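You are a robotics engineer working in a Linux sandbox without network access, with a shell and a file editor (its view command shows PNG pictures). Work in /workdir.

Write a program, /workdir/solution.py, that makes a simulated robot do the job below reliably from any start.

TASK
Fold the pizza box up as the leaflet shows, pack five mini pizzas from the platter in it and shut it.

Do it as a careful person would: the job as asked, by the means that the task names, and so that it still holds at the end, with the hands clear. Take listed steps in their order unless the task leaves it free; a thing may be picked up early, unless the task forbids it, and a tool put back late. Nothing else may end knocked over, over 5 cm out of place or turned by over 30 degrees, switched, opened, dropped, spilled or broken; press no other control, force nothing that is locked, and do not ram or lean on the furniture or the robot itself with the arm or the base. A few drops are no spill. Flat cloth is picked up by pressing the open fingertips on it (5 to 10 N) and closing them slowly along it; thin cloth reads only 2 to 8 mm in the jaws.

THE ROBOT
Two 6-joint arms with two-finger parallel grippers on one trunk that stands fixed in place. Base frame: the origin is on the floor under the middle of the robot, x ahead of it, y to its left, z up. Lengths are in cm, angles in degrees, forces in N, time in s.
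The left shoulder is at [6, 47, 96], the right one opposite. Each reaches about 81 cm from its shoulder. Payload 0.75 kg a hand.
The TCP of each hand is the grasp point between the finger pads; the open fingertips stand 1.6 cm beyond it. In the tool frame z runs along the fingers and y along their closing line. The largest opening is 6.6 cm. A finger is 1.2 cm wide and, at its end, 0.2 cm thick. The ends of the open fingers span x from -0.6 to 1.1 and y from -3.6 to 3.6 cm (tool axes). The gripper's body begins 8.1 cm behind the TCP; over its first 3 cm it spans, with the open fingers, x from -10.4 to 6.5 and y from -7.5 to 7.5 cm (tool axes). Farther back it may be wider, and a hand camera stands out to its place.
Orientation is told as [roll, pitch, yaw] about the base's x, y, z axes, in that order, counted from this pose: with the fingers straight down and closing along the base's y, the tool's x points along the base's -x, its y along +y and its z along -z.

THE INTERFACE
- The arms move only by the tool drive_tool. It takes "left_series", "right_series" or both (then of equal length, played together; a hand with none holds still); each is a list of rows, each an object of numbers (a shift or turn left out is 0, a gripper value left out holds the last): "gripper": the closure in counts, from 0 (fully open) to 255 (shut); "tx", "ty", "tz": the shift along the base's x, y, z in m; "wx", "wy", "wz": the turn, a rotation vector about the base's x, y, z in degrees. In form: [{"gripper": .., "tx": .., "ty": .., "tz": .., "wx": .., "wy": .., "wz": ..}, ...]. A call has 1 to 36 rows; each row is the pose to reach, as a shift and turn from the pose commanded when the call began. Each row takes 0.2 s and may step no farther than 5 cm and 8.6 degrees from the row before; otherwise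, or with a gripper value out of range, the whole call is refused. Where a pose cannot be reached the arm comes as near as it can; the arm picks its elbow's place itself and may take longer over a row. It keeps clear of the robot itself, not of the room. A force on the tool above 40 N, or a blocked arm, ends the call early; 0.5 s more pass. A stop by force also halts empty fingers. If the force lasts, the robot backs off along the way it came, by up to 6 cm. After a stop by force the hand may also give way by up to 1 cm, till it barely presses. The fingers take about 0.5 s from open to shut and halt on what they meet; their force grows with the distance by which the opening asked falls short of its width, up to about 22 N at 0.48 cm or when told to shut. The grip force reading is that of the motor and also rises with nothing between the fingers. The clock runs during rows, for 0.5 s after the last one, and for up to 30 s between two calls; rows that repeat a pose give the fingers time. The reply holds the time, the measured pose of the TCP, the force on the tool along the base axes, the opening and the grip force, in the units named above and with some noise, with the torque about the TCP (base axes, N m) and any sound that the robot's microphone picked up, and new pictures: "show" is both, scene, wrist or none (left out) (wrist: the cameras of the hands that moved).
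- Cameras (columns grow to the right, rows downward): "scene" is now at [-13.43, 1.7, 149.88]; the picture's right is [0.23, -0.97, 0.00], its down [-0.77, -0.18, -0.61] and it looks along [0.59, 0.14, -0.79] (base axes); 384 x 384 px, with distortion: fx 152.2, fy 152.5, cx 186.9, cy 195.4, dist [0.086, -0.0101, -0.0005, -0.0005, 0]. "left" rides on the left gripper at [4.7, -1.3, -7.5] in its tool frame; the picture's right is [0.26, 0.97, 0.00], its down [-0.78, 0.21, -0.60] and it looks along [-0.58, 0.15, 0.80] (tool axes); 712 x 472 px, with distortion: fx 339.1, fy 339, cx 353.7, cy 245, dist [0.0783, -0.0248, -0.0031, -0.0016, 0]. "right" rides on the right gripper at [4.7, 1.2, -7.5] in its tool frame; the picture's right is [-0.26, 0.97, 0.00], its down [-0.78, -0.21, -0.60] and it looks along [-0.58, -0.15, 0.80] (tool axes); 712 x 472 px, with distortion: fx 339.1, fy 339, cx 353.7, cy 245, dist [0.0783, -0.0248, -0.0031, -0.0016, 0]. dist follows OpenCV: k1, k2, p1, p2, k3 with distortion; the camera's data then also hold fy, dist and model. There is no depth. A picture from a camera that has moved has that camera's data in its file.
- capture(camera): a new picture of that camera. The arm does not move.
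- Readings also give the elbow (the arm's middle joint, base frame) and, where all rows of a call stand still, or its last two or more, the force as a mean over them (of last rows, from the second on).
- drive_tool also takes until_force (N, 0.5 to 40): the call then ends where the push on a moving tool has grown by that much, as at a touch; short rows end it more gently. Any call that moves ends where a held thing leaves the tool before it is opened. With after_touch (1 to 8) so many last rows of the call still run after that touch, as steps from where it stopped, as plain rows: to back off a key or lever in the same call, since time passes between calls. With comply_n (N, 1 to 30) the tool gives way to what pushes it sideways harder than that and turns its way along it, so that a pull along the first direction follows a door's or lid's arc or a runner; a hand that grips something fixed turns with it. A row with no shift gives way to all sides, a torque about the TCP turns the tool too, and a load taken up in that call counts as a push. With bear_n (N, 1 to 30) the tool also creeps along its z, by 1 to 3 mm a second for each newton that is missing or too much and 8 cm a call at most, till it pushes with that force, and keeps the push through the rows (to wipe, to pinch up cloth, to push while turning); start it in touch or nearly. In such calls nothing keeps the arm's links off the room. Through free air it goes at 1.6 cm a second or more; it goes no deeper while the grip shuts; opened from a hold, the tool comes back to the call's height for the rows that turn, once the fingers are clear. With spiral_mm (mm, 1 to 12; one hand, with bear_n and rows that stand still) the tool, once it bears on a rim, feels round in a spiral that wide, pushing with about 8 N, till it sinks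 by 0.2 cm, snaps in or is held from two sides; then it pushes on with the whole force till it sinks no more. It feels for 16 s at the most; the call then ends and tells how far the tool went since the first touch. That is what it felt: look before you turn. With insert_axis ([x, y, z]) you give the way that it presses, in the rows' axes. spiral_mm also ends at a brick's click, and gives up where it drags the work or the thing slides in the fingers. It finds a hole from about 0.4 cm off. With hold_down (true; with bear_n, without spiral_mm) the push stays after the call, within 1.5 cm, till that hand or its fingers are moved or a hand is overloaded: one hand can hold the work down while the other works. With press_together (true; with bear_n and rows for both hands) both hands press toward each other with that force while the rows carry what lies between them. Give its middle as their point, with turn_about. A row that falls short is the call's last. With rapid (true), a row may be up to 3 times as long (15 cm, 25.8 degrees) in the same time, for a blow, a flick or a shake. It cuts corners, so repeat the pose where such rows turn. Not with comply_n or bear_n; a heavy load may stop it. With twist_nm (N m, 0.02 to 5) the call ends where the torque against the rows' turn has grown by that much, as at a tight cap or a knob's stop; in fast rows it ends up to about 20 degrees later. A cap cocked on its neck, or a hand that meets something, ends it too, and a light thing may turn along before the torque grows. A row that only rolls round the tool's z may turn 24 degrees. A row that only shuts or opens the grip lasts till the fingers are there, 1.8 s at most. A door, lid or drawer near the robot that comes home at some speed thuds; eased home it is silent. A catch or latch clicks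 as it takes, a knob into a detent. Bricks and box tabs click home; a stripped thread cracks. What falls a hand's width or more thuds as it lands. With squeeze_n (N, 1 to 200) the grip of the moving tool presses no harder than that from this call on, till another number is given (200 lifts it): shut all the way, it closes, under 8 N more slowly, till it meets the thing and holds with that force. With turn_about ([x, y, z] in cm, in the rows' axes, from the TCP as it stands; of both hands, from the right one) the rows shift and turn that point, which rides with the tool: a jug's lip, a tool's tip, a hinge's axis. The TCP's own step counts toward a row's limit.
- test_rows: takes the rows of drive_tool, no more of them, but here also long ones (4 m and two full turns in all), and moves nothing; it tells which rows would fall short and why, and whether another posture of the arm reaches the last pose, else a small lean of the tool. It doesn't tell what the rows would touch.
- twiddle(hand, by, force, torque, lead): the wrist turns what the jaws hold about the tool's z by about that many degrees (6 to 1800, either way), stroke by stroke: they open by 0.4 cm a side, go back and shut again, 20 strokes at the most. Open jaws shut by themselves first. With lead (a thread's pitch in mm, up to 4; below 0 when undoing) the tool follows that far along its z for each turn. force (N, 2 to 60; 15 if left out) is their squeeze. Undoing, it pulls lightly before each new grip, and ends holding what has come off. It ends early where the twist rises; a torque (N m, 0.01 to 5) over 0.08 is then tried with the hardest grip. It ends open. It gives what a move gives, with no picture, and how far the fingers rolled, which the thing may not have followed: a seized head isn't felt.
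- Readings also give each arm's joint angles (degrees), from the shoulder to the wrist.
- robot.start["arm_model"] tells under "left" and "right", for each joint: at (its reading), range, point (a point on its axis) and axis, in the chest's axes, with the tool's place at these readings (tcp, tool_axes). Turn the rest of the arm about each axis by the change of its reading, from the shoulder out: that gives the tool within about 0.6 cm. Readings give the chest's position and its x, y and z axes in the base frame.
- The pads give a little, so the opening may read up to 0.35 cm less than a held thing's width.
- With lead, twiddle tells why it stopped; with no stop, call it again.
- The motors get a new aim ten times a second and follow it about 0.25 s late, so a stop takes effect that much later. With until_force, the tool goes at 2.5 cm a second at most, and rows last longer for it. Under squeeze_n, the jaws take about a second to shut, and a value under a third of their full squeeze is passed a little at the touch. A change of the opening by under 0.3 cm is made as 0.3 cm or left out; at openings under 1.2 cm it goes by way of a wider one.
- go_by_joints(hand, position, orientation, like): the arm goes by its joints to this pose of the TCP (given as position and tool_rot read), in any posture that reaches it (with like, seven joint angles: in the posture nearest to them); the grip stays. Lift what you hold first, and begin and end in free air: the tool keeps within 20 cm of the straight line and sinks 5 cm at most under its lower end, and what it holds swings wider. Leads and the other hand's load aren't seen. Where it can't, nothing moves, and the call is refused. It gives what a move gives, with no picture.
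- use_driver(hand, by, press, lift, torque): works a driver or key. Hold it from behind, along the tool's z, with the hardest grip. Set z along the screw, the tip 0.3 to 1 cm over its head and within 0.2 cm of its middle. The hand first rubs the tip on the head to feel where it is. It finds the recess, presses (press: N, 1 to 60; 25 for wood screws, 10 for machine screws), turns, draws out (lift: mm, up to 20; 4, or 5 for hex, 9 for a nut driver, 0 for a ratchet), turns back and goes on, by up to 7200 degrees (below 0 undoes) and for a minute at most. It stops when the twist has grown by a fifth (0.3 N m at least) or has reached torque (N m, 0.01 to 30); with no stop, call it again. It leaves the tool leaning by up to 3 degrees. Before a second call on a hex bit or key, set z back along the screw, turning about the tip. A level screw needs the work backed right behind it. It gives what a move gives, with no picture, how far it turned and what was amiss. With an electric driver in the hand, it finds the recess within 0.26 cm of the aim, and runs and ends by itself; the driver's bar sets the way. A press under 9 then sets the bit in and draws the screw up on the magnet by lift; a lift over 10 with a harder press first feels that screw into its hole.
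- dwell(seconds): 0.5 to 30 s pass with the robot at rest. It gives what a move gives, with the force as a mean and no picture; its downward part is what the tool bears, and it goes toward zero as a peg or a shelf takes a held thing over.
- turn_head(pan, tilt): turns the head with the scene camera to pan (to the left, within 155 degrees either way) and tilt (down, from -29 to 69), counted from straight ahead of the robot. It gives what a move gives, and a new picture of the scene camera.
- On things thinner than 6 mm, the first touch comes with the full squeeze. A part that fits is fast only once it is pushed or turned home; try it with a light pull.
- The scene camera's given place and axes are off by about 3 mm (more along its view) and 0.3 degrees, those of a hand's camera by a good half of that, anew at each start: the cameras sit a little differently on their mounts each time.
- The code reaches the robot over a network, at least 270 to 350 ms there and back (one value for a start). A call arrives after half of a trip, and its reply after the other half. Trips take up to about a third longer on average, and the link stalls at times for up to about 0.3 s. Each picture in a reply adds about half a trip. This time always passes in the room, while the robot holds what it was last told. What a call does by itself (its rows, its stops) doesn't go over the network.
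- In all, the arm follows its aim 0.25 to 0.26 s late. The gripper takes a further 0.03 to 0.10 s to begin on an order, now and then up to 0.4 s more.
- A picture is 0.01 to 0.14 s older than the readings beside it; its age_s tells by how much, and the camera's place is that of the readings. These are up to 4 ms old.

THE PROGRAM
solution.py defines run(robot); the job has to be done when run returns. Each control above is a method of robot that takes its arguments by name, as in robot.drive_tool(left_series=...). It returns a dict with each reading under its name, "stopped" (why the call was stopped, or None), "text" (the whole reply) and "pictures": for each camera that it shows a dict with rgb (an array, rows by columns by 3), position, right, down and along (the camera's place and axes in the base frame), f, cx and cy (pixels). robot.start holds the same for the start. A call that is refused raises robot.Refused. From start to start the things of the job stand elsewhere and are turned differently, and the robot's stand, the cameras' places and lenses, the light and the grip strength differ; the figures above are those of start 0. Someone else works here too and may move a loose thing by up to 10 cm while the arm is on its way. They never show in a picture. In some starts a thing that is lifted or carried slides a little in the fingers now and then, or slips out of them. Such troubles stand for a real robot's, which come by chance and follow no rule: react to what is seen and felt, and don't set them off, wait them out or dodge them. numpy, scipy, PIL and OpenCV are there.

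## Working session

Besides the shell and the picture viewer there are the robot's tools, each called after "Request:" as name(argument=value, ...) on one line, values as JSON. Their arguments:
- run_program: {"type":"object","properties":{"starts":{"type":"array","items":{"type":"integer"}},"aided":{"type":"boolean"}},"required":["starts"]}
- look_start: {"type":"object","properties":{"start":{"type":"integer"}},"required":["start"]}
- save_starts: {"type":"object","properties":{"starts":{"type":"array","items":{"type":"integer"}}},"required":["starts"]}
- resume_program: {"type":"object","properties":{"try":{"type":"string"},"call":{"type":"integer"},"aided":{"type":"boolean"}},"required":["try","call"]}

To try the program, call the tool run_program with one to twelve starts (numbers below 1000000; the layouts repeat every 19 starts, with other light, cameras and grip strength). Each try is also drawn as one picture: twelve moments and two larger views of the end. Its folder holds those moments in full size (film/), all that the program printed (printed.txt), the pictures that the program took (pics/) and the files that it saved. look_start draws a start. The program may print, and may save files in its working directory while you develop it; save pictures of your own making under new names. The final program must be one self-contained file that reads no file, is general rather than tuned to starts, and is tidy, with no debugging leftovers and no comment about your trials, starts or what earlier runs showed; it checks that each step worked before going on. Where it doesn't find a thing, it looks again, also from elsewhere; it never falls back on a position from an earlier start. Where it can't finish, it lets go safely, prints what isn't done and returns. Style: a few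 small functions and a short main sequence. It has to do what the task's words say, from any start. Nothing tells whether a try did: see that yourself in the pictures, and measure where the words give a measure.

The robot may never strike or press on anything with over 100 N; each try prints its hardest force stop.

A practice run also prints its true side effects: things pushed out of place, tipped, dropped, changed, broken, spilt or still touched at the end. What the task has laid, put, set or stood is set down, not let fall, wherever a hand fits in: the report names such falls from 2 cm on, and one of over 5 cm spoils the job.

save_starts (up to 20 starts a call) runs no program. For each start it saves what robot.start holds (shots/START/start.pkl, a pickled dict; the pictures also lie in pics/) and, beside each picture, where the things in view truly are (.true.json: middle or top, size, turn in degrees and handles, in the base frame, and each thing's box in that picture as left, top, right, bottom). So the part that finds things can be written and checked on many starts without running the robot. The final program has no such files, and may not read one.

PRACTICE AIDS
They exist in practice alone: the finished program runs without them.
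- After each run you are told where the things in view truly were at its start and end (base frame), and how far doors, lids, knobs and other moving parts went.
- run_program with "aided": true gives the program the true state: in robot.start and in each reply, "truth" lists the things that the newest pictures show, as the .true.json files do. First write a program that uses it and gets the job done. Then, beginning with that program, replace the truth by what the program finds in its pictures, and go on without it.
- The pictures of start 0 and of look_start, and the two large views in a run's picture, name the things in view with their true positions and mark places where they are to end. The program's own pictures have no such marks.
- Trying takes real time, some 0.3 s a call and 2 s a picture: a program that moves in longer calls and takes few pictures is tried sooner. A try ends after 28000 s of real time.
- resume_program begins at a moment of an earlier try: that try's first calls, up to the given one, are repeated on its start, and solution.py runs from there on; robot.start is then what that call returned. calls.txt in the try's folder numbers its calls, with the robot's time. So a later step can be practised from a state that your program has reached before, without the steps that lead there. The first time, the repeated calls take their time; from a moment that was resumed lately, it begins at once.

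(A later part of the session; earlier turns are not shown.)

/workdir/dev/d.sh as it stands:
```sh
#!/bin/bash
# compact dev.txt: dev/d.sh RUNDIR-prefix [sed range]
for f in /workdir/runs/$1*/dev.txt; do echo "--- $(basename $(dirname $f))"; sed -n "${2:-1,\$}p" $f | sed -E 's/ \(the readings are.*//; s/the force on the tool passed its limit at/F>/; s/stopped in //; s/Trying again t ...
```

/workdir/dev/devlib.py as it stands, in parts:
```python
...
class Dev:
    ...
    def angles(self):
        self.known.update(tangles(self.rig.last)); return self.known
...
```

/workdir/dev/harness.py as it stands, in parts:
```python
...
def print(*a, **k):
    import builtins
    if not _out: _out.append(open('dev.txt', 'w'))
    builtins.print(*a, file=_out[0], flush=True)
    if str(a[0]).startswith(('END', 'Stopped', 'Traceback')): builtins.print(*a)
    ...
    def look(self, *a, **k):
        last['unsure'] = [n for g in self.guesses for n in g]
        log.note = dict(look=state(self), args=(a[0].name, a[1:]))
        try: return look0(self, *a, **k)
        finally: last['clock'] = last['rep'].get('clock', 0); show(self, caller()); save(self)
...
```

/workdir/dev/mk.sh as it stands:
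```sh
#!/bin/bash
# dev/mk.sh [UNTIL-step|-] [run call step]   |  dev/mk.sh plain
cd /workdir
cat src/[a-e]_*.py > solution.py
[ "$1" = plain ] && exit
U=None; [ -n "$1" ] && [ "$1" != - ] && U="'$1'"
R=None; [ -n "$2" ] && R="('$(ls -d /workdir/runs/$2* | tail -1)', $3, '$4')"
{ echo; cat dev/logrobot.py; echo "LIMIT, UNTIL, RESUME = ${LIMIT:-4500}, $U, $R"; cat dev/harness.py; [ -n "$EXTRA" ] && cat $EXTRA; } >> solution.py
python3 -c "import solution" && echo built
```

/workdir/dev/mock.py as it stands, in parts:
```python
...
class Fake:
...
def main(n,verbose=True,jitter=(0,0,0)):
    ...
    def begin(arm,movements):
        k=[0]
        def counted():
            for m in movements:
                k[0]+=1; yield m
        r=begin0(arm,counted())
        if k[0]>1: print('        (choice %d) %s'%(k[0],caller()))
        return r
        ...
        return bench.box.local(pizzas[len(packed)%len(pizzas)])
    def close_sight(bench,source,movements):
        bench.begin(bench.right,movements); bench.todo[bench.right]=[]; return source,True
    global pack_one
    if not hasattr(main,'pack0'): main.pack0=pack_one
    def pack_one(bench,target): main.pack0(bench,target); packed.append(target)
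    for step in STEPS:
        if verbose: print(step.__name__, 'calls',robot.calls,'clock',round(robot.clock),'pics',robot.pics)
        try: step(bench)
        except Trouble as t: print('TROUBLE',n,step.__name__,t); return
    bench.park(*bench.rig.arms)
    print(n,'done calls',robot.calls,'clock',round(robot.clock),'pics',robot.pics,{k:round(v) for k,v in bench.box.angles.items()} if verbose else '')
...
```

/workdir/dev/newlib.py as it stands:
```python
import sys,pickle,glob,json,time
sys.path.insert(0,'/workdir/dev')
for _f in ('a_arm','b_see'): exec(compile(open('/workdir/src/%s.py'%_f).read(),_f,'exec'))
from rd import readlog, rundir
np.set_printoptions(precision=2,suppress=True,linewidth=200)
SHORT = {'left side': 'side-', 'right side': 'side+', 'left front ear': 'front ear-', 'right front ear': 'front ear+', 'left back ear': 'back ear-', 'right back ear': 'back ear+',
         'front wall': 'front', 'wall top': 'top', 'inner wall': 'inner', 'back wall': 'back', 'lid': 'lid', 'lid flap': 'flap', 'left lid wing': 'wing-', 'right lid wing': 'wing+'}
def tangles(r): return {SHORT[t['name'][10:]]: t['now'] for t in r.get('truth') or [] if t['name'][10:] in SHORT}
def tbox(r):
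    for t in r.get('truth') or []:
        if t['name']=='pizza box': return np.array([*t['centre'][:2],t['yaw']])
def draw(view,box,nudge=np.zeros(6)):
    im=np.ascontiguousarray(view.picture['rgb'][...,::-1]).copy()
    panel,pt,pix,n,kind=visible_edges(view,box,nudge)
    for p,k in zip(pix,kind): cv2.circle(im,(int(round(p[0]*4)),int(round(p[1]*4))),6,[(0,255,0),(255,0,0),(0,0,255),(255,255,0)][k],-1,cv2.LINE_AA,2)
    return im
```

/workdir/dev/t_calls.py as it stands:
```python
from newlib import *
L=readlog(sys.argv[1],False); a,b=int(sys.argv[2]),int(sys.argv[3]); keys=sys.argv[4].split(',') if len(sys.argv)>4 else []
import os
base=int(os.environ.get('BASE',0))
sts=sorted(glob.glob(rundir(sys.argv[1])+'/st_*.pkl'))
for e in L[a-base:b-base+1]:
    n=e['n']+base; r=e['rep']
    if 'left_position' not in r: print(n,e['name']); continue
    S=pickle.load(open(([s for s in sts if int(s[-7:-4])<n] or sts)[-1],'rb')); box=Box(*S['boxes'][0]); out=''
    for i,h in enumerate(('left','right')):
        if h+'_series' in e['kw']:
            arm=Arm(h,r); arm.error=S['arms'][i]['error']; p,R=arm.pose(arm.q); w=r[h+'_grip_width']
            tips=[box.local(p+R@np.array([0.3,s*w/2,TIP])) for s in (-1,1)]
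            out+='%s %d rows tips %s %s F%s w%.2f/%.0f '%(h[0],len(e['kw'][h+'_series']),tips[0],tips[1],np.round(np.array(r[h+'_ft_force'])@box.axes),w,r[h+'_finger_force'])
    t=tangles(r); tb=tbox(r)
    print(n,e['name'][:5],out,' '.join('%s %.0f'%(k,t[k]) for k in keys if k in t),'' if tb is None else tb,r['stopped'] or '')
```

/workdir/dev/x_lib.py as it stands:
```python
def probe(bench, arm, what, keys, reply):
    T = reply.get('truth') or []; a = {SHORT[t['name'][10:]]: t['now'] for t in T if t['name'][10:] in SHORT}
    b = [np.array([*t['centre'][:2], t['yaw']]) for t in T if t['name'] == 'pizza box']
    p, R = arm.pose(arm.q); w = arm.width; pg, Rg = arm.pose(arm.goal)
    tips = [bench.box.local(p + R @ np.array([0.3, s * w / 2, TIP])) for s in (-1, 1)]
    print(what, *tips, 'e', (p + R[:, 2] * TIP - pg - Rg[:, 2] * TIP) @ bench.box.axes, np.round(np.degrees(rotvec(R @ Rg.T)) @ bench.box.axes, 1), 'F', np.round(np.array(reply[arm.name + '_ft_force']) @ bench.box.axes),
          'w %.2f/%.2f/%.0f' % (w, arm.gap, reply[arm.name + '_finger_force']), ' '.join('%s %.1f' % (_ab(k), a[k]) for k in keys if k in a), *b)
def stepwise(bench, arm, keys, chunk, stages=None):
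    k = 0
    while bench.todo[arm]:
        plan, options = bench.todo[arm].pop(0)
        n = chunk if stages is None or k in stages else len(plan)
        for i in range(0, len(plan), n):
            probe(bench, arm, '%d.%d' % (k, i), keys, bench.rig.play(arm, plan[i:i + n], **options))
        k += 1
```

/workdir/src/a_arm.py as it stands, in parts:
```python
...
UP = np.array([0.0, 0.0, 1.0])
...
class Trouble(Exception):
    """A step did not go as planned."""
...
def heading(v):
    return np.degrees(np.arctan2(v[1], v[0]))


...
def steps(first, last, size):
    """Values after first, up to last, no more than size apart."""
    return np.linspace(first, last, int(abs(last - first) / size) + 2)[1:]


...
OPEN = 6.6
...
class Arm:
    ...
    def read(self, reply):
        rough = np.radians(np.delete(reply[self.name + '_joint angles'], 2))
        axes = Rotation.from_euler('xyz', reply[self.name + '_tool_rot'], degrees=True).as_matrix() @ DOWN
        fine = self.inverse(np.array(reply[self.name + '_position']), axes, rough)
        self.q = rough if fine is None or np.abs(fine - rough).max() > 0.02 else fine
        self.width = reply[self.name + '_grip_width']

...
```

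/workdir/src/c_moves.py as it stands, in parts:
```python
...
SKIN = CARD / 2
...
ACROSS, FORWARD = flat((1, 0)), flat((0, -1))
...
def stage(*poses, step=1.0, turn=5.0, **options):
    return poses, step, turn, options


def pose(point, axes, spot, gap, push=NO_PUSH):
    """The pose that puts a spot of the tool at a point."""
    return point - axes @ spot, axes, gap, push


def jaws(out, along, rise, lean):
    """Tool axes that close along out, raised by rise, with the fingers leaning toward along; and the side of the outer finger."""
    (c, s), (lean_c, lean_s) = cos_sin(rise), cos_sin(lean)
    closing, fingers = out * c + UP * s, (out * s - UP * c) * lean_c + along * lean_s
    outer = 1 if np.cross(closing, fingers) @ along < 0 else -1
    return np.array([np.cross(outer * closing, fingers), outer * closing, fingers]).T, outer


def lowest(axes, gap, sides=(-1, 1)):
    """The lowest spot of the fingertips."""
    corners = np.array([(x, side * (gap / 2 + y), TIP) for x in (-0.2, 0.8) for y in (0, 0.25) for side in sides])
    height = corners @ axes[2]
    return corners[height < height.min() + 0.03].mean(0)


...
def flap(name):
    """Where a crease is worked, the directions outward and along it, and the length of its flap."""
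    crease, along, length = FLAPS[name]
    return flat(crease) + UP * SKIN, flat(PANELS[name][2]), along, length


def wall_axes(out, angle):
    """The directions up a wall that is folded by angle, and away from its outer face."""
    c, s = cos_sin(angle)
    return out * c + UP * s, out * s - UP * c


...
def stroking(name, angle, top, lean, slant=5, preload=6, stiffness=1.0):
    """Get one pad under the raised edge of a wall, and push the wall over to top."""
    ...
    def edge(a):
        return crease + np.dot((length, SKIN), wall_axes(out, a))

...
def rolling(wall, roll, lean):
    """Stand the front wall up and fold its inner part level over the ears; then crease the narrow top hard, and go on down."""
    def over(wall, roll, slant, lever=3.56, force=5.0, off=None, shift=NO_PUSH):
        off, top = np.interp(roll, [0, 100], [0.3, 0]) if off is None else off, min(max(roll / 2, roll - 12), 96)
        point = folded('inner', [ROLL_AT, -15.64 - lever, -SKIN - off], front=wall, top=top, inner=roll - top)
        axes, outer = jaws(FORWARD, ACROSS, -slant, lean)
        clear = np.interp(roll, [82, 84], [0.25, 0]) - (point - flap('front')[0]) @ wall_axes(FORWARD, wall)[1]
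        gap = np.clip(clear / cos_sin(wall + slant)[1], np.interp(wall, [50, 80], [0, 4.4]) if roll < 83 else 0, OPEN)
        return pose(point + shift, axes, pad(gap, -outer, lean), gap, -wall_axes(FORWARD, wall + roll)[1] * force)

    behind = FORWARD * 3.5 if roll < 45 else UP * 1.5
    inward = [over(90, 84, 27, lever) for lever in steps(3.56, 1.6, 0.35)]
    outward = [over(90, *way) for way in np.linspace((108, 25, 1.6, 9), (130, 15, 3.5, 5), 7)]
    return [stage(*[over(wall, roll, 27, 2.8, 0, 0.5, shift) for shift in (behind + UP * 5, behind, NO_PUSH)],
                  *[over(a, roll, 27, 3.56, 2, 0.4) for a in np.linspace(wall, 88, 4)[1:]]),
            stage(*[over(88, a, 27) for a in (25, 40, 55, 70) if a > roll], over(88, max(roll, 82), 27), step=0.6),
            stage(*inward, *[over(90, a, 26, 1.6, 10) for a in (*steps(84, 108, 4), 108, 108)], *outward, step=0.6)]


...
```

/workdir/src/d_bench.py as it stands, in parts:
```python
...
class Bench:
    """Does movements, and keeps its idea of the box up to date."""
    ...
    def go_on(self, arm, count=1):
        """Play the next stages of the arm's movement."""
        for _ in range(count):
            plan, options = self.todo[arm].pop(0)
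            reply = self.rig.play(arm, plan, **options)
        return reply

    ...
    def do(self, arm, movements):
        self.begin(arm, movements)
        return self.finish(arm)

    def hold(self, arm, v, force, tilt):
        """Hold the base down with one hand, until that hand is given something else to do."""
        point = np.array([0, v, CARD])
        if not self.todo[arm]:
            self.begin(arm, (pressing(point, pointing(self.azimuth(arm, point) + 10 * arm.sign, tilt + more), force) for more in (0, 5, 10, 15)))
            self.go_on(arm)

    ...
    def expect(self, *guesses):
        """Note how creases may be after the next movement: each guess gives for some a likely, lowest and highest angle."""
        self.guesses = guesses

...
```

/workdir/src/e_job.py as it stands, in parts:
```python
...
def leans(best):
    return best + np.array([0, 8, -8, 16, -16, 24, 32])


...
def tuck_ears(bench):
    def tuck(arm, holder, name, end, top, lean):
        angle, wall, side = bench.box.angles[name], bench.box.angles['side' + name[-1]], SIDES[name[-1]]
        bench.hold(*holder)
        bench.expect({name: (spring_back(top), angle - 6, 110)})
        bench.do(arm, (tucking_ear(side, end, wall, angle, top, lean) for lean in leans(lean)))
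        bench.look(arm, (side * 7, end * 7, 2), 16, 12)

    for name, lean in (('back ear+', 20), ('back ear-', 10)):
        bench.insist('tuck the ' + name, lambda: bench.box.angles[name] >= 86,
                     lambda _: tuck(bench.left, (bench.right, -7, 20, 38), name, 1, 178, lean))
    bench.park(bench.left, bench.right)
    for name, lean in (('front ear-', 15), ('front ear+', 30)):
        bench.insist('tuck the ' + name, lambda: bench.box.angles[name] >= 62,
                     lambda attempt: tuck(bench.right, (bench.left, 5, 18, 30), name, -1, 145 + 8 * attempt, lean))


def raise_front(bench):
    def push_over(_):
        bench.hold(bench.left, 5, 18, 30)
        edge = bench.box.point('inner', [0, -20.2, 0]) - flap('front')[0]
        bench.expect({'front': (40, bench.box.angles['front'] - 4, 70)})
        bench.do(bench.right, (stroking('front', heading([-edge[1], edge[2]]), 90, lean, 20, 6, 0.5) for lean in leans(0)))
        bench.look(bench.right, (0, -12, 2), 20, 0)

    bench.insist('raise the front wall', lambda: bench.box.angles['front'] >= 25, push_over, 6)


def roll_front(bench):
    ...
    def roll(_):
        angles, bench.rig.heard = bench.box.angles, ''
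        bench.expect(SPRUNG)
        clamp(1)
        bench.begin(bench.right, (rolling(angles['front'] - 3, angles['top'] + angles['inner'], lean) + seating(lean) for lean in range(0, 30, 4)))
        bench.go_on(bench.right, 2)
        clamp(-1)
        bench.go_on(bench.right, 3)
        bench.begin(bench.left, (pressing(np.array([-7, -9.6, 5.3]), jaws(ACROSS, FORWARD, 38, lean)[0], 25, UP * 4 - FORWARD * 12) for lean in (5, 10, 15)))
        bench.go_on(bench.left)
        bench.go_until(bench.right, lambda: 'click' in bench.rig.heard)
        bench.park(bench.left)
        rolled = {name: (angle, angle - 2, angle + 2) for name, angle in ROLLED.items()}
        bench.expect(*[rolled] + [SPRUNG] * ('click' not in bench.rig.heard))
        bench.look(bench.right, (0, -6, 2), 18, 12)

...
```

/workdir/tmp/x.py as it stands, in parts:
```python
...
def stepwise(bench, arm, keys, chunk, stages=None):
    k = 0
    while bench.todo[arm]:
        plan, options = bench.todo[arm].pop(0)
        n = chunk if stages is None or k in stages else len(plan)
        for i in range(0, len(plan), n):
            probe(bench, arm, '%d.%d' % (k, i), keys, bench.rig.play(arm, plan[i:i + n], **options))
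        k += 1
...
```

```bash
cd /workdir; python3 - <<'E'
p='src/e_job.py'; s=open(p).read()
s=s.replace("""        bench.expect({'front': (40, bench.box.angles['front'] - 4, 70)})
        bench.do(bench.right, (stroking('front', heading([-edge[1], edge[2]]), 90, lean, 20, 6, 0.5) for lean in leans(0)))""",
"""        bench.expect({'front': (50, bench.box.angles['front'] - 4, 70), 'top': (8, 0, 20)})
        bench.do(bench.right, (stroking('front', heading([-edge[1], edge[2]]), 115, lean, 20, 6, 0.5) for lean in leans(0)))""")
s=s.replace("bench.box.angles['front'] >= 25, push_over","bench.box.angles['front'] >= 40, push_over")
s=s.replace("rolling(angles['front'] - 3, angles['top'] + angles['inner'], lean)","rolling(angles['front'], angles['top'] + angles['inner'], lean)")
s=s.replace("""        bench.go_on(bench.right, 3)
        bench.begin(bench.left""","""        bench.go_on(bench.right, 3)
        if not 0.6 < bench.right.width < 1.2:
            raise Trouble('the two walls are not together')
        bench.begin(bench.left""")
open(p,'w').write(s)
p='src/c_moves.py'; s=open(p).read()
s=s.replace("""    behind = FORWARD * 3.5 if roll < 45 else UP * 1.5
""","""    wall, behind = (max(wall - 20, 25), FORWARD * 3.5) if roll < 45 else (wall, UP * 1.5)
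""")
open(p,'w').write(s)
E
cd dev;  python3 mock.py 12 6 2>&1 | grep -v "take_shots\|pack_one" | cut -c1-170; cd ..; grep -n "== raise_front" runs/051_start*/dev.txt; sed -n '/^class Fit/,/^def card_map/p' src/b_see.py
```

```text
start 12
  right raise_front/push_over        rows  30 hands   0.7 box   7.5 inner/1        low  7.6 deck 17.7 q5   38..  61 q3> 54 HANDS 
Trying again to roll the front wall: the two walls are not together
Trying again to roll the front wall: the two walls are not together
Trying again to roll the front wall: the two walls are not together
Trying again to roll the front wall: the two walls are not together
TROUBLE 12 roll_front could not roll the front wall
start 6
  right raise_front/push_over        rows  30 hands   0.7 box   7.5 inner/1        low  7.6 deck 18.2 q5   39..  62 q3> 53 HANDS 
Trying again to roll the front wall: the two walls are not together
Trying again to roll the front wall: the two walls are not together
Trying again to roll the front wall: the two walls are not together
Trying again to roll the front wall: the two walls are not together
TROUBLE 6 roll_front could not roll the front wall
runs/051_start12/dev.txt:22:== raise_front at #121
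runs/051_start13/dev.txt:26:== raise_front at #154
runs/051_start2/dev.txt:30:== raise_front at #174
runs/051_start6/dev.txt:24:== raise_front at #135
class Fit:
    """Lays the box on a view. The unknowns: a nudge of the camera (6), of the box (3) and of the free creases."""

    def __init__(self, view, box, camera, pose, creases, reaches, ignore=()):
        self.view, self.start, self.creases = view, box, list(creases)
        self.prior = np.r_[[np.radians(camera[0])] * 3, [camera[1]] * 3, pose[0], pose[0], pose[1], list(creases.values())]
        self.x, self.agreement, self.count = np.zeros(len(self.prior)), 0.0, 0
        self.covariance = np.diag(self.prior ** 2)
        for reach in reaches:
            self.refine(reach, family(ignore))
        self.box, self.nudge = self.box_at(self.x), self.x[:6]

    def box_at(self, x):
        return self.start.but(x[6:8], x[8], {n: self.start.angles[n] + d for n, d in zip(self.creases, x[9:])})

    def refine(self, reach, ignore):
        edges = visible_edges(self.view, self.box_at(self.x), self.x[:6])
        kinds = [SILHOUETTE] if reach > 16 else [SILHOUETTE, SLOT] if reach > 8 else range(4)
        use = np.isin(edges[4], kinds) & ~np.isin(edges[0], ignore)
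        if use.sum() < 10:
            self.agreement, self.count = 0.0, 0
            return
        panel, point, pixel, normal, kind = (e[use] for e in edges)
        off, strength, in_sight = match_edges(self.view, pixel, normal, kind, reach)

        def misses(x):
            return ((self.view.project(carry(self.box_at(x).frames(), panel, point), x[:6]) - pixel) * normal).sum(1) - off

        x0, miss0 = self.x, misses(self.x)
        slope = np.array([(misses(x0 + d) - miss0) / d.sum() for d in np.diag(self.prior * 1e-3)]).T
        trust = (strength > 1) * np.array([1, 0.4, 1, 0.4])[kind] / (2.5 + reach / 5) ** 2
        for scale in np.maximum(reach / np.array([1, 2, 4, 4, 6, 6]), 1):
            miss = miss0 + slope @ (self.x - x0)
            weight = trust / (1 + (miss / scale) ** 2) ** 2
            self.covariance = np.linalg.inv(slope.T @ (slope * weight[:, None]) + np.diag(self.prior ** -2))
            self.x = self.x - self.covariance @ (slope.T @ (weight * miss) + self.x / self.prior ** 2)
        expected = slope[in_sight & (kind == SILHOUETTE), 6:9]
        found = slope[in_sight & (kind == SILHOUETTE) & (strength > 1) & (np.abs(miss) < 2.2), 6:9]
        self.count = len(found)
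        self.agreement = np.linalg.eigvals(np.linalg.solve(expected.T @ expected + np.diag([200, 200, 8]), found.T @ found)).real.min()

    @property
    def good(self):
        """Whether enough of the outline was found, for every way in which the box could be off."""
        return self.count >= 25 and self.agreement > 0.35


def scan_crease(view, box, name, low, high, nudge):
    """The angle of one crease at which its panels' edges lie best on the picture."""
    def evidence(angle):
        panel, _, pixel, normal, kind = visible_edges(view, box.but(angles={name: angle}), nudge)
        mine = np.isin(panel, family([name])) & (kind != CREASE)
        if not mine.any():
            return 0.0
        off, strength, in_sight = match_edges(view, pixel[mine], normal[mine], kind[mine], 4)
        found = np.clip(strength / 2, 0, 1) * np.exp(-(off / 2.5) ** 2)
        return (np.where(kind[mine] == SILHOUETTE, found - 0.4, 0.6 * found - 0.2) * in_sight).sum()

    return max(np.arange(low, high + 0.1, 2.0), key=lambda a: evidence(a) - ((a - box.angles[name]) / 30) ** 2)


def track(view, box, unsure):
    """Refit the box in a hand camera's view; unsure gives the range of each crease that may have moved."""
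    loose = {name: 1.5 for name, angle in box.angles.items() if angle and name not in unsure}
    fits = [Fit(view, box, (0.1, 0.05), (1.5, 5), {}, reaches, unsure) for reaches in ((12, 6, 4), (40, 24, 12, 6, 4))]
    fit = max(fits, key=lambda f: f.count)
    box = fit.box
    for name, (low, high) in unsure.items():
        box = box.but(angles={name: scan_crease(view, box, name, low, high, fit.nudge)})
    return Fit(view, box, (0.1, 0.05), (0.5, 2), {**loose, **dict.fromkeys(unsure, 5.0)}, (6, 4, 4))


def card_map(view):
```

```bash
cd /workdir; sed -i 's/        bench.hold(bench.left, 5, 18, 30)\n        edge/X/' src/e_job.py; python3 - <<'E'
p='src/e_job.py'; s=open(p).read()
s=s.replace("bench.hold(bench.left, 5, 18, 30)","bench.hold(bench.left, 6, 18, 37)").replace("(bench.left, 5, 18, 30)","(bench.left, 6, 18, 37)")
open(p,'w').write(s)
E
grep -n "grip_width" dev/mock.py | cut -c1-250
```

```text
37:            r[n+'_joint angles']=np.insert(np.degrees(s.q[n]),2,0); r[n+'_grip_width']=max(s.gap[n]+0.6,5)
```

```bash
cd /workdir; sed -i "37s/max(s.gap\[n\]+0.6,5)/0.85 if getattr(s,'thin',0) else max(s.gap[n]+0.6,5)/" dev/mock.py; sed -i "s/^        try: step(bench)/        robot.thin=step.__name__=='roll_front'\n        try: step(bench)/" dev/mock.py; cd dev;  python3 mock.py 12 6 2>&1 | grep -v "take_shots\|pack_one" | cut -c1-170; cd ..;  dev/mk.sh raise_lid 051_start6 135 raise_front
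```

```text
start 12
  right fly shut/once                rows  13 hands   8.3 box  -0.3 lid/0          low 11.8 deck 17.9 q5   32..  36 q3> 96 BOX 
12 done calls 301 clock 881 pics 47 
start 6
  right fly shut/once                rows  13 hands   8.3 box  -0.3 lid/0          low 11.8 deck 18.1 q5   33..  37 q3> 95 BOX 
6 done calls 312 clock 909 pics 49 
built
```

```bash
cd /workdir; cat > tmp/once.py <<'E'
_ins = Bench.insist
def _insist(self, aim, done, action, tries=4, at_home=True): return _ins(self, aim, done, action, 1 if 'roll' in aim else min(tries, 3) if 'edge' in aim else tries, at_home)
Bench.insist = _insist
E
EXTRA=tmp/once.py dev/mk.sh raise_lid 051_start6 135 raise_front
```

```text
built
```

Request:
resume_program(try="051_start6", call=135, aided=true)

```text
start 6: the program ran to its end; ended at 626 s after 82 calls; force stops 0; side effects: none; picture: runs/054_start6/film.png
truly, at the start (base frame, cm): pizza box middle [46.6, 15.2, 74.1], turned -12.0 degrees; mini pizza middle [50.6, -31.6, 76.0], turned -154.0 degrees; pizza box inside top [46.7, 15.4, 74.3], turned -12.0 degrees; mini pizza middle [50.1, -22.2, 76.0], turned -84.0 degrees; mini pizza middle [58.3, -35.1, 76.0], turned 66.0 degrees; mini pizza middle [42.8, -28.1, 76.0], turned -14.0 degrees; mini pizza middle [57.9, -25.7, 76.0], turned 136.0 degrees; platter middle [52.3, -27.8, 74.6], turned 66.0 degrees; pizza box left front ear middle [32.1, 5.3, 74.1], turned to -0.0 degrees (shut 90.0, open 0.0); pizza box wall top middle [43.4, 0.2, 74.1], turned to -0.0 degrees (shut 90.0, open 0.0); pizza box inner wall middle [42.8, -2.4, 74.1], turned to 0.0 degrees (shut 90.0, open 0.0); pizza box front wall middle [44.0, 2.9, 74.1], turned to -0.0 degrees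 (shut 90.0, open 0.0); pizza box left side middle [34.8, 17.7, 74.1], turned to 0.0 degrees (shut 90.0, open 0.0); pizza box right front ear middle [55.7, 0.2, 74.1], turned to -0.0 degrees (shut 90.0, open 0.0); pizza box left back ear middle [37.5, 30.0, 74.1], turned to 0.0 degrees (shut 90.0, open 0.0); pizza box right side middle [58.4, 12.6, 74.1], turned to 0.0 degrees (shut 90.0, open 0.0)
truly, at the end (base frame, cm): pizza box middle [41.7, 0.0, 74.2], turned 2.0 degrees; mini pizza middle [50.6, -31.6, 76.0], turned -154.0 degrees; pizza box inside top [41.7, 0.2, 74.3], turned 2.0 degrees; mini pizza middle [50.1, -22.2, 76.0], turned -84.0 degrees; mini pizza middle [58.3, -35.1, 76.0], turned 66.0 degrees; mini pizza middle [42.8, -28.1, 76.0], turned -14.0 degrees; mini pizza middle [57.9, -25.7, 76.0], turned 136.0 degrees; pizza box lid middle [40.8, 24.6, 74.1], turned to 0.1 degrees (shut 90.0, open 0.0); pizza box lid flap middle [40.4, 36.2, 74.2], turned to 0.1 degrees (shut 90.0, open 0.0); pizza box left lid wing middle [29.7, 24.5, 74.2], turned to 0.3 degrees (shut 90.0, open 0.0); pizza box right lid wing middle [51.9, 25.3, 74.2], turned to 0.2 degrees (shut 90.0, open 0.0); pizza box back wall middle [41.3, 12.5, 74.2], turned to -0.1 degrees (shut 90.0, open 0.0); pizza box right back ear middle [48.4, 10.0, 76.6], turned to 91.3 degrees (shut 90.0, open 0.0); pizza box left side middle [32.2, -0.4, 76.6], turned to 91.4 degrees (shut 90.0, open 0.0); pizza box wall top middle [42.1, -9.9, 79.0], turned to 86.2 degrees (shut 90.0, open 0.0); pizza box right side middle [51.4, 0.3, 76.6], turned to 89.1 degrees (shut 90.0, open 0.0)
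truly, parts that move: pizza box left front ear turns from 90 (shut) to 0 (open) degrees: -0 at the start, -21.7 to 139.1 on the way, 89.6 at the end; pizza box wall top turns from 90 (shut) to 0 (open) degrees: -0 at the start, -0 to 86.2 on the way, 86.2 at the end; pizza box inner wall turns from 90 (shut) to 0 (open) degrees: 0 at the start, -1.4 to 116.7 on the way, 93 at the end; pizza box front wall turns from 90 (shut) to 0 (open) degrees: -0 at the start, -0.1 to 98.7 on the way, 89.4 at the end; pizza box left side turns from 90 (shut) to 0 (open) degrees: 0 at the start, 0 to 145.3 on the way, 91.4 at the end; pizza box right front ear turns from 90 (shut) to 0 (open) degrees: -0 at the start, -4.2 to 138.9 on the way, 89.6 at the end; pizza box left back ear turns from 90 (shut) to 0 (open) degrees: 0 at the start, -21.7 to 170.9 on the way, 90 at the end; pizza box right side turns from 90 (shut) to 0 (open) degrees: 0 at the start, 0 to 137 on the way, 89.1 at the end
Stopped: could not lift the edge of the wing+. Not done: raise lid.
END [41.7  0.   2. ] lid 0 flap 0 wing- 0 wing+ 0 back -0 be- 90 be+ 91 side- 91 top 86
```

```bash
cd /workdir/dev; ./d.sh 054; BASE=135 python3 t_calls.py 054_start6 136 185 "front,top,inner,side+,side-" | grep -v " 1 rows" | cut -c1-170
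```

```text
--- 054_start6
== raise_front at #135
#143 push_over (41.4 7.6 3) .23 .20 -.5 [45 .20][62 .72] | front 46/49 top 7/8 side- 76/68 be- 99/90
== roll_front at #143
#157 slide (41.0 .0 3) -.62 -.39 .5 [53 .16][88 .34][54 .29] | inner 7/1 side- 76/68 be- 99/90
RETRY slide the box into place: the box is not where it was
#161 search (42.0 .5 3) .40 .10 .5  | inner 7/1 be- 99/90
#165 _insist (41.8 .3 3) .23 -.07 .1 [69 .16][101 .45] | inner 7/1 side- 76/68 be- 99/90
  #181  heard: click, click
#186 roll (42.1 .2 1) .01 .16 -.4 [111 .72] | front 90/89 top 78/86 inner 99/93 side- 92/91 fe- 90/90 be- 99/90 side+ 88/89 fe+ 90/90
== raise_lid at #187
#196 once (42.1 -.0 1) .12 -.03 -.7 [51 .30][82 .83] | top 78/86 be- 99/90 wing+ 2/0
#205 once (42.0 -.0 2) .11 -.01 -.3 [46 .19][80 .79] | top 78/86 be- 99/90 wing+ 1/0
#214 once (41.9 -.0 2) .24 -.03 -.0 [50 .29][80 .81] | top 78/86 be- 99/90 wing+ 2/0
Stopped: could not lift the edge of the wing+. Not done: raise lid.
END [41.7  .   2. ] lid 0 flap 0 wing- 0 wing+ 0 back -0 be- 90 be+ 91 side- 91 top 86
136 drive r 7 rows tips [  0.02 -20.99   7.16] [ -0.01 -14.81   9.49] F[ 8.  5. -3.] w6.60/0  front 0 top 4 inner -1 side+ 71 side- 74 [41.2  7.4  4. ] 
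137 drive r 11 rows tips [ -0.1  -20.16   0.22] [ -0.1 -14.    2.6] F[-4. -9.  1.] w6.60/0  front 0 top 4 inner -1 side- 74 [41.2  7.4  4. ] 
138 drive r 30 rows tips [-0.11 -6.68  8.18] [-0.12 -0.51 10.53] F[ -9. -11.   2.] w6.60/0  front 99 top 22 inner 12 side- 69 [41.2  7.4  4. ] 
139 drive r 12 rows tips [ -0.   -15.53  12.94] [-0.05 -9.36 15.3 ] F[ 1.  1. -4.] w6.60/0  front 49 top 8 inner 1 side+ 66 side- 68 [41.2  7.4  4. ] 
140 drive r 9 rows tips [  0.72 -16.14  20.38] [ -4.02 -11.54  20.49] F[ -8. -10.  -2.] w6.60/0  front 49 top 8 inner 1 side+ 66 side- 68 [41.2  7.4  4. ] 
142 drive r 4 rows tips [ -0.67 -16.26  26.31] [ -3.53 -10.32  26.44] F[ -9. -10.  -4.] w6.60/0  front 49 top 8 side+ 66 side- 68 [41.2  7.4  4. ] 
144 drive l 8 rows tips [0.05 4.42 8.56] [0.05 4.42 8.56] F[-1. -0. -4.] w0.00/27  front 49 top 8 side+ 66 side- 68 [41.2  7.4  4. ] 
145 drive l 13 rows tips [-10.38  21.67  26.32] [-9.98 28.24 26.32] F[ 4. -3.  0.] w6.58/0  front 49 top 8 inner 1 side- 68 [41.2  7.4  4. ] 
146 drive r 14 rows tips [-14.21 -42.14  26.36] [-13.83 -35.55  26.46] F[4. 3. 2.] w6.60/0  inner 1 [41.2  7.4  4. ] 
147 turn_  inner 1 [41.2  7.4  4. ] 
148 drive l 13 rows tips [-2.57 -1.38  8.45] [2.72 2.52 8.42] F[-4.  5.  1.] w6.58/0  front 49 top 8 side+ 66 side- 68 [41.2  7.4  4. ] 
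149 drive l 12 rows tips [-2.55 -1.31  0.42] [2.76 2.57 0.43] F[-2.  3. 14.] w6.58/0  front 49 top 8 side+ 66 side- 68 [41.2  7.4  4. ] 
150 drive l 10 rows tips [-2.98 -9.38  0.43] [ 2.26 -5.53  0.45] F[-3. 14. 15.] w6.50/0  front 47 top 8 side+ 66 side- 68 [41.6  0.4  3. ] 
151 drive l 8 rows tips [-3.25 -9.96  8.63] [ 2.05 -6.06  8.65] F[ 0. -0. -5.] w6.58/0  front 47 top 8 inner 1 side+ 66 side- 68 [41.6  0.4  3. ] 
152 drive l 6 rows tips [-8.65 -0.86 18.47] [-3.19  2.82 18.46] F[ 3. -6. -0.] w6.58/0  front 47 side+ 66 side- 68 [41.6  0.4  3. ] 
154 drive l 4 rows tips [-11.88  -2.56  24.09] [-7.98  2.74 24.06] F[ 1. -1. -4.] w6.58/0  top 8 inner 1 side+ 66 side- 68 [41.6  0.4  3. ] 
156 drive l 7 rows tips [-6.56  2.91 22.04] [-0.17  4.49 22.03] F[ 0. -1.  3.] w6.58/0  inner 1 side+ 66 side- 68 [41.6  0.4  3. ] 
158 drive l 5 rows tips [-5.61 10.47 23.18] [ 0.78 12.05 23.2 ] F[ 1. -0. -4.] w6.58/0  inner 1 side+ 66 side- 68 [41.6  0.4  3. ] 
159 drive r 5 rows tips [-13.43 -34.76  27.19] [-13.03 -28.17  27.27] F[ 0. -1. -5.] w6.60/0  inner 1 side+ 66 side- 68 [41.6  0.4  3. ] 
160 drive l 13 rows tips [-9.49 29.24 26.27] [-9.08 35.81 26.29] F[ 4. -4.  1.] w6.58/0  top 8 inner 1 [41.6  0.4  3. ] 
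161 turn_  top 8 inner 1 [41.6  0.4  3. ] 
162 drive l 10 rows tips [-7.41 10.38 20.37] [-2.11 14.28 20.4 ] F[-4.  5. -0.] w6.58/0  side+ 66 side- 68 [41.6  0.4  3. ] 
164 drive l 4 rows tips [-10.62   8.09  25.88] [-7.   13.58 25.87] F[ 1. -1. -3.] w6.58/0  top 8 inner 1 side- 68 [41.6  0.4  3. ] 
166 drive l 9 rows tips [-10.52  28.92  26.28] [-10.12  35.49  26.3 ] F[ 5. -4.  1.] w6.58/0  top 8 inner 1 [41.6  0.4  3. ] 
167 drive l 16 rows tips [7.98 4.18 8.09] [12.95  4.17  7.93] F[-9.  7.  1.] w4.97/0  front 47 top 8 inner 1 side+ 66 side- 68 [41.6  0.4  3. ] 
168 drive l 20 rows tips [9.58 4.11 1.35] [9.75 4.11 1.36] F[10. -9. -1.] w0.17/33  front 45 top 8 side+ 92 side- 68 [41.5  0.3  3. ] 
169 drive r 11 rows tips [  4.81 -21.88   8.76] [  4.8  -21.35   9.04] F[-7. -2.  2.] w0.60/0  front 45 top 8 inner 1 side+ 92 [41.5  0.3  3. ] 
170 drive r 20 rows tips [  4.88 -13.98   7.24] [  4.87 -10.12   9.29] F[-8. -4.  1.] w4.38/0  front 86 top 10 inner 2 side+ 92 [41.5  0.4  3. ] 
171 drive r 10 rows tips [  4.77 -10.25   4.05] [ 4.72 -5.98  6.35] F[-7. -5.  9.] w4.85/2  front 91 top 60 inner 13 side+ 92 [41.7  0.7  3. ] 
172 drive l 9 rows tips [8.22 4.03 8.74] [13.19  4.05  8.61] F[ 3. -4. -4.] w4.97/0  front 91 top 62 inner 13 side+ 91 side- 77 [41.6  0.7  3. ] 
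173 drive l 9 rows tips [-12.92   3.98   8.01] [-7.95  3.99  8.2 ] F[ 4. -7. -2.] w4.97/0  front 90 top 63 inner 12 side+ 90 side- 77 [41.7  0.7  3. ] 
174 drive l 20 rows tips [-9.74  4.01  1.29] [-9.57  4.01  1.28] F[-3.  5.  7.] w0.17/33  front 90 top 65 inner 10 side+ 88 side- 92 [41.5  0.7  3. ] 
175 drive r 22 rows tips [  5.53 -10.34   2.47] [ 5.56 -7.07  3.46] F[-6. -2. 10.] w3.42/2  front 86 top 82 inner 54 side+ 90 side- 92 [41.6  0.9  4. ] 
176 drive r 31 rows tips [ 4.51 -9.96  2.14] [ 4.51 -9.16  2.15] F[11. 10. -8.] w0.80/33  front 90 top 63 inner 117 side+ 88 side- 92 [41.5  0.5  2. ] 
177 drive r 3 rows tips [ 4.52 -9.99  2.19] [ 4.53 -9.14  2.2 ] F[11. 10. -8.] w0.85/14  front 90 top 63 inner 117 side+ 88 side- 92 [41.5  0.5  3. ] 
178 drive l 9 rows tips [-12.82   3.96   8.21] [-7.88  3.97  8.39] F[ 0.  1. -5.] w4.95/0  front 90 top 63 inner 117 side+ 88 side- 92 [41.9  0.2  3. ] 
179 drive l 11 rows tips [ -7.15 -10.12  11.85] [ -7.15 -10.12  11.85] F[-4. 14.  0.] w0.00/26  front 90 top 63 inner 117 side+ 88 side- 92 [41.9  0.2  3. ] 
180 drive l 12 rows tips [ -7.01 -10.1    5.61] [ -7.01 -10.1    5.61] F[-2. 10. 23.] w0.00/26  front 90 top 68 inner 112 side+ 88 side- 92 [41.9  0.2  3. ] 
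181 drive r 32 rows tips [  5.   -10.61   1.74] [ 5.01 -9.73  1.75] F[-1. -2. 15.] w0.88/14  front 90 top 83 inner 98 side+ 89 side- 91 [42.1  0.   1. ] 
182 drive r 12 rows tips [  4.92 -11.02   7.89] [ 4.92 -7.97  7.95] F[ 1.  0. -3.] w3.05/0  front 90 top 86 inner 93 side+ 89 side- 91 [42.1  0.   1. ] 
183 drive l 12 rows tips [-6.81  1.79  9.57] [-6.81  1.79  9.57] F[ 2. -8. -3.] w0.00/26  front 89 top 86 inner 93 side+ 89 side- 91 [42.1  0.   1. ] 
184 drive l 18 rows tips [-10.52  28.89  26.33] [-10.12  35.48  26.33] F[ 5. -3.  2.] w6.60/0  front 89 top 86 inner 93 side+ 89 side- 91 [42.1  0.   1. ] 
185 drive r 8 rows tips [ -1.5 -12.4  17.6] [-6.23 -7.81 17.72] F[7. 6. 0.] w6.60/0  front 89 top 86 inner 93 side+ 89 side- 91 [42.1  0.   1. ] 
```

```bash
cd /workdir
cat dev/x_lib.py > tmp/x.py; cat >> tmp/x.py <<'E'
def nicking2(name, lean=0, squeeze=10, inward=5, press=28, tilt=0, top=16, short=0.9, follow=1.0, span=6.15):
    crease, out, along, length = flap(name)
    behind = span - length
    def at(a, press, short=0.0, gap=None, lift=0.0):
        edge = np.array([behind, -SKIN]) + np.dot((length, SKIN), wall_axes(np.array([1, 0, 0]), a))[::2]
        axes, outer = jaws(out, along, heading(edge) + tilt, lean)
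        gap = gap or np.linalg.norm(edge) - 0.1
        return pose(crease - out * (behind + 0.1) + UP * (SKIN + lift), axes, lowest(axes, gap, [-outer]), gap - short,
                    -UP * press - out * inward * (short > 0))
    return [stage(*[at(0, 0, 0, OPEN, lift) for lift in (4, 1, 0)], at(0, 7, 0, OPEN), *[at(0, 7)] * 3),
            stage(at(0, press), *[at(0, press, short)] * 3, squeeze_n=squeeze),
            stage(*[at(a, press, short) for a in steps(0, top, 1)]),
            stage(*[at(top, 6, 0, OPEN)] * 3, at(top, 0, 0, OPEN, 0.5), at(top, 0, 0, OPEN, 4), squeeze_n=200)]
def raise_lid(bench):
    for kw in (dict(), dict(inward=13), dict(squeeze=15, inward=13), dict(span=5.2)):
        print(kw)
        bench.begin(bench.left, [nicking2('wing+', **kw)])
        stepwise(bench, bench.left, ['wing+'], 2, [2])
        bench.look(bench.left, flap('wing+')[0])
STEPS = [raise_lid]
E
grep -n "STEPS" dev/harness.py | head; EXTRA=tmp/x.py dev/mk.sh - 054_start6 187 raise_lid
```

```text
69:    names = [s.__name__ for s in STEPS]
75:    globals()['STEPS'] = [wrap(s) for s in STEPS[first:names.index(UNTIL) + 1 if UNTIL else None]]
built
```

Request:
resume_program(try="054_start6", call=187, aided=true)

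```text
start 6: the program ran to its end; ended at 660 s after 68 calls; force stops 0; side effects: none; picture: runs/055_start6/film.png
truly, at the start (base frame, cm): pizza box middle [46.6, 15.2, 74.1], turned -12.0 degrees; mini pizza middle [50.6, -31.6, 76.0], turned -154.0 degrees; pizza box inside top [46.7, 15.4, 74.3], turned -12.0 degrees; mini pizza middle [50.1, -22.2, 76.0], turned -84.0 degrees; mini pizza middle [58.3, -35.1, 76.0], turned 66.0 degrees; mini pizza middle [42.8, -28.1, 76.0], turned -14.0 degrees; mini pizza middle [57.9, -25.7, 76.0], turned 136.0 degrees; platter middle [52.3, -27.8, 74.6], turned 66.0 degrees; pizza box left front ear middle [32.1, 5.3, 74.1], turned to -0.0 degrees (shut 90.0, open 0.0); pizza box wall top middle [43.4, 0.2, 74.1], turned to -0.0 degrees (shut 90.0, open 0.0); pizza box inner wall middle [42.8, -2.4, 74.1], turned to 0.0 degrees (shut 90.0, open 0.0); pizza box front wall middle [44.0, 2.9, 74.1], turned to -0.0 degrees (shut 90.0, open 0.0); pizza box left side middle [34.8, 17.7, 74.1], turned to 0.0 degrees (shut 90.0, open 0.0); pizza box right front ear middle [55.7, 0.2, 74.1], turned to -0.0 degrees (shut 90.0, open 0.0); pizza box left back ear middle [37.5, 30.0, 74.1], turned to 0.0 degrees (shut 90.0, open 0.0); pizza box right side middle [58.4, 12.6, 74.1], turned to 0.0 degrees (shut 90.0, open 0.0)
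truly, at the end (base frame, cm): pizza box middle [41.6, 0.0, 74.2], turned 3.0 degrees; mini pizza middle [50.6, -31.6, 76.0], turned -154.0 degrees; pizza box inside top [41.6, 0.1, 74.3], turned 3.0 degrees; mini pizza middle [50.1, -22.2, 76.0], turned -84.0 degrees; mini pizza middle [58.3, -35.1, 76.0], turned 66.0 degrees; mini pizza middle [42.8, -28.1, 76.0], turned -14.0 degrees; mini pizza middle [57.9, -25.7, 76.0], turned 136.0 degrees; pizza box left lid wing middle [29.4, 24.4, 74.2], turned to 0.3 degrees (shut 90.0, open 0.0); pizza box lid flap middle [40.0, 36.1, 74.2], turned to 0.1 degrees (shut 90.0, open 0.0); pizza box lid middle [40.5, 24.6, 74.1], turned to 0.0 degrees (shut 90.0, open 0.0); pizza box wall top middle [42.1, -9.9, 79.0], turned to 86.1 degrees (shut 90.0, open 0.0); pizza box back wall middle [41.0, 12.5, 74.2], turned to -0.0 degrees (shut 90.0, open 0.0); pizza box right lid wing middle [51.6, 25.4, 74.2], turned to 0.2 degrees (shut 90.0, open 0.0); platter middle [52.3, -27.8, 74.6], turned 66.0 degrees; pizza box front wall middle [42.1, -10.2, 76.6], turned to 89.4 degrees (shut 90.0, open 0.0); pizza box inner wall middle [42.0, -9.5, 76.6], turned to 93.0 degrees (shut 90.0, open 0.0)
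truly, parts that move: pizza box left front ear turns from 90 (shut) to 0 (open) degrees: -0 at the start, -0 to 119.3 on the way, 89.6 at the end; pizza box wall top turns from 90 (shut) to 0 (open) degrees: -0 at the start, -0 to 86.2 on the way, 86.1 at the end; pizza box inner wall turns from 90 (shut) to 0 (open) degrees: 0 at the start, -1.2 to 116.7 on the way, 93 at the end; pizza box front wall turns from 90 (shut) to 0 (open) degrees: -0 at the start, -0 to 98.7 on the way, 89.4 at the end; pizza box left side turns from 90 (shut) to 0 (open) degrees: 0 at the start, 0 to 91.9 on the way, 91.4 at the end; pizza box right front ear turns from 90 (shut) to 0 (open) degrees: -0 at the start, -0 to 114.2 on the way, 89.6 at the end; pizza box left back ear turns from 90 (shut) to 0 (open) degrees: 0 at the start, 0 to 90.3 on the way, 90 at the end; pizza box right side turns from 90 (shut) to 0 (open) degrees: 0 at the start, 0 to 91.9 on the way, 89 at the end
END [41.6  0.   3. ] wing- 0 flap 0 lid 0 top 86 back -0 wing+ 0 front 89 inner 93
```

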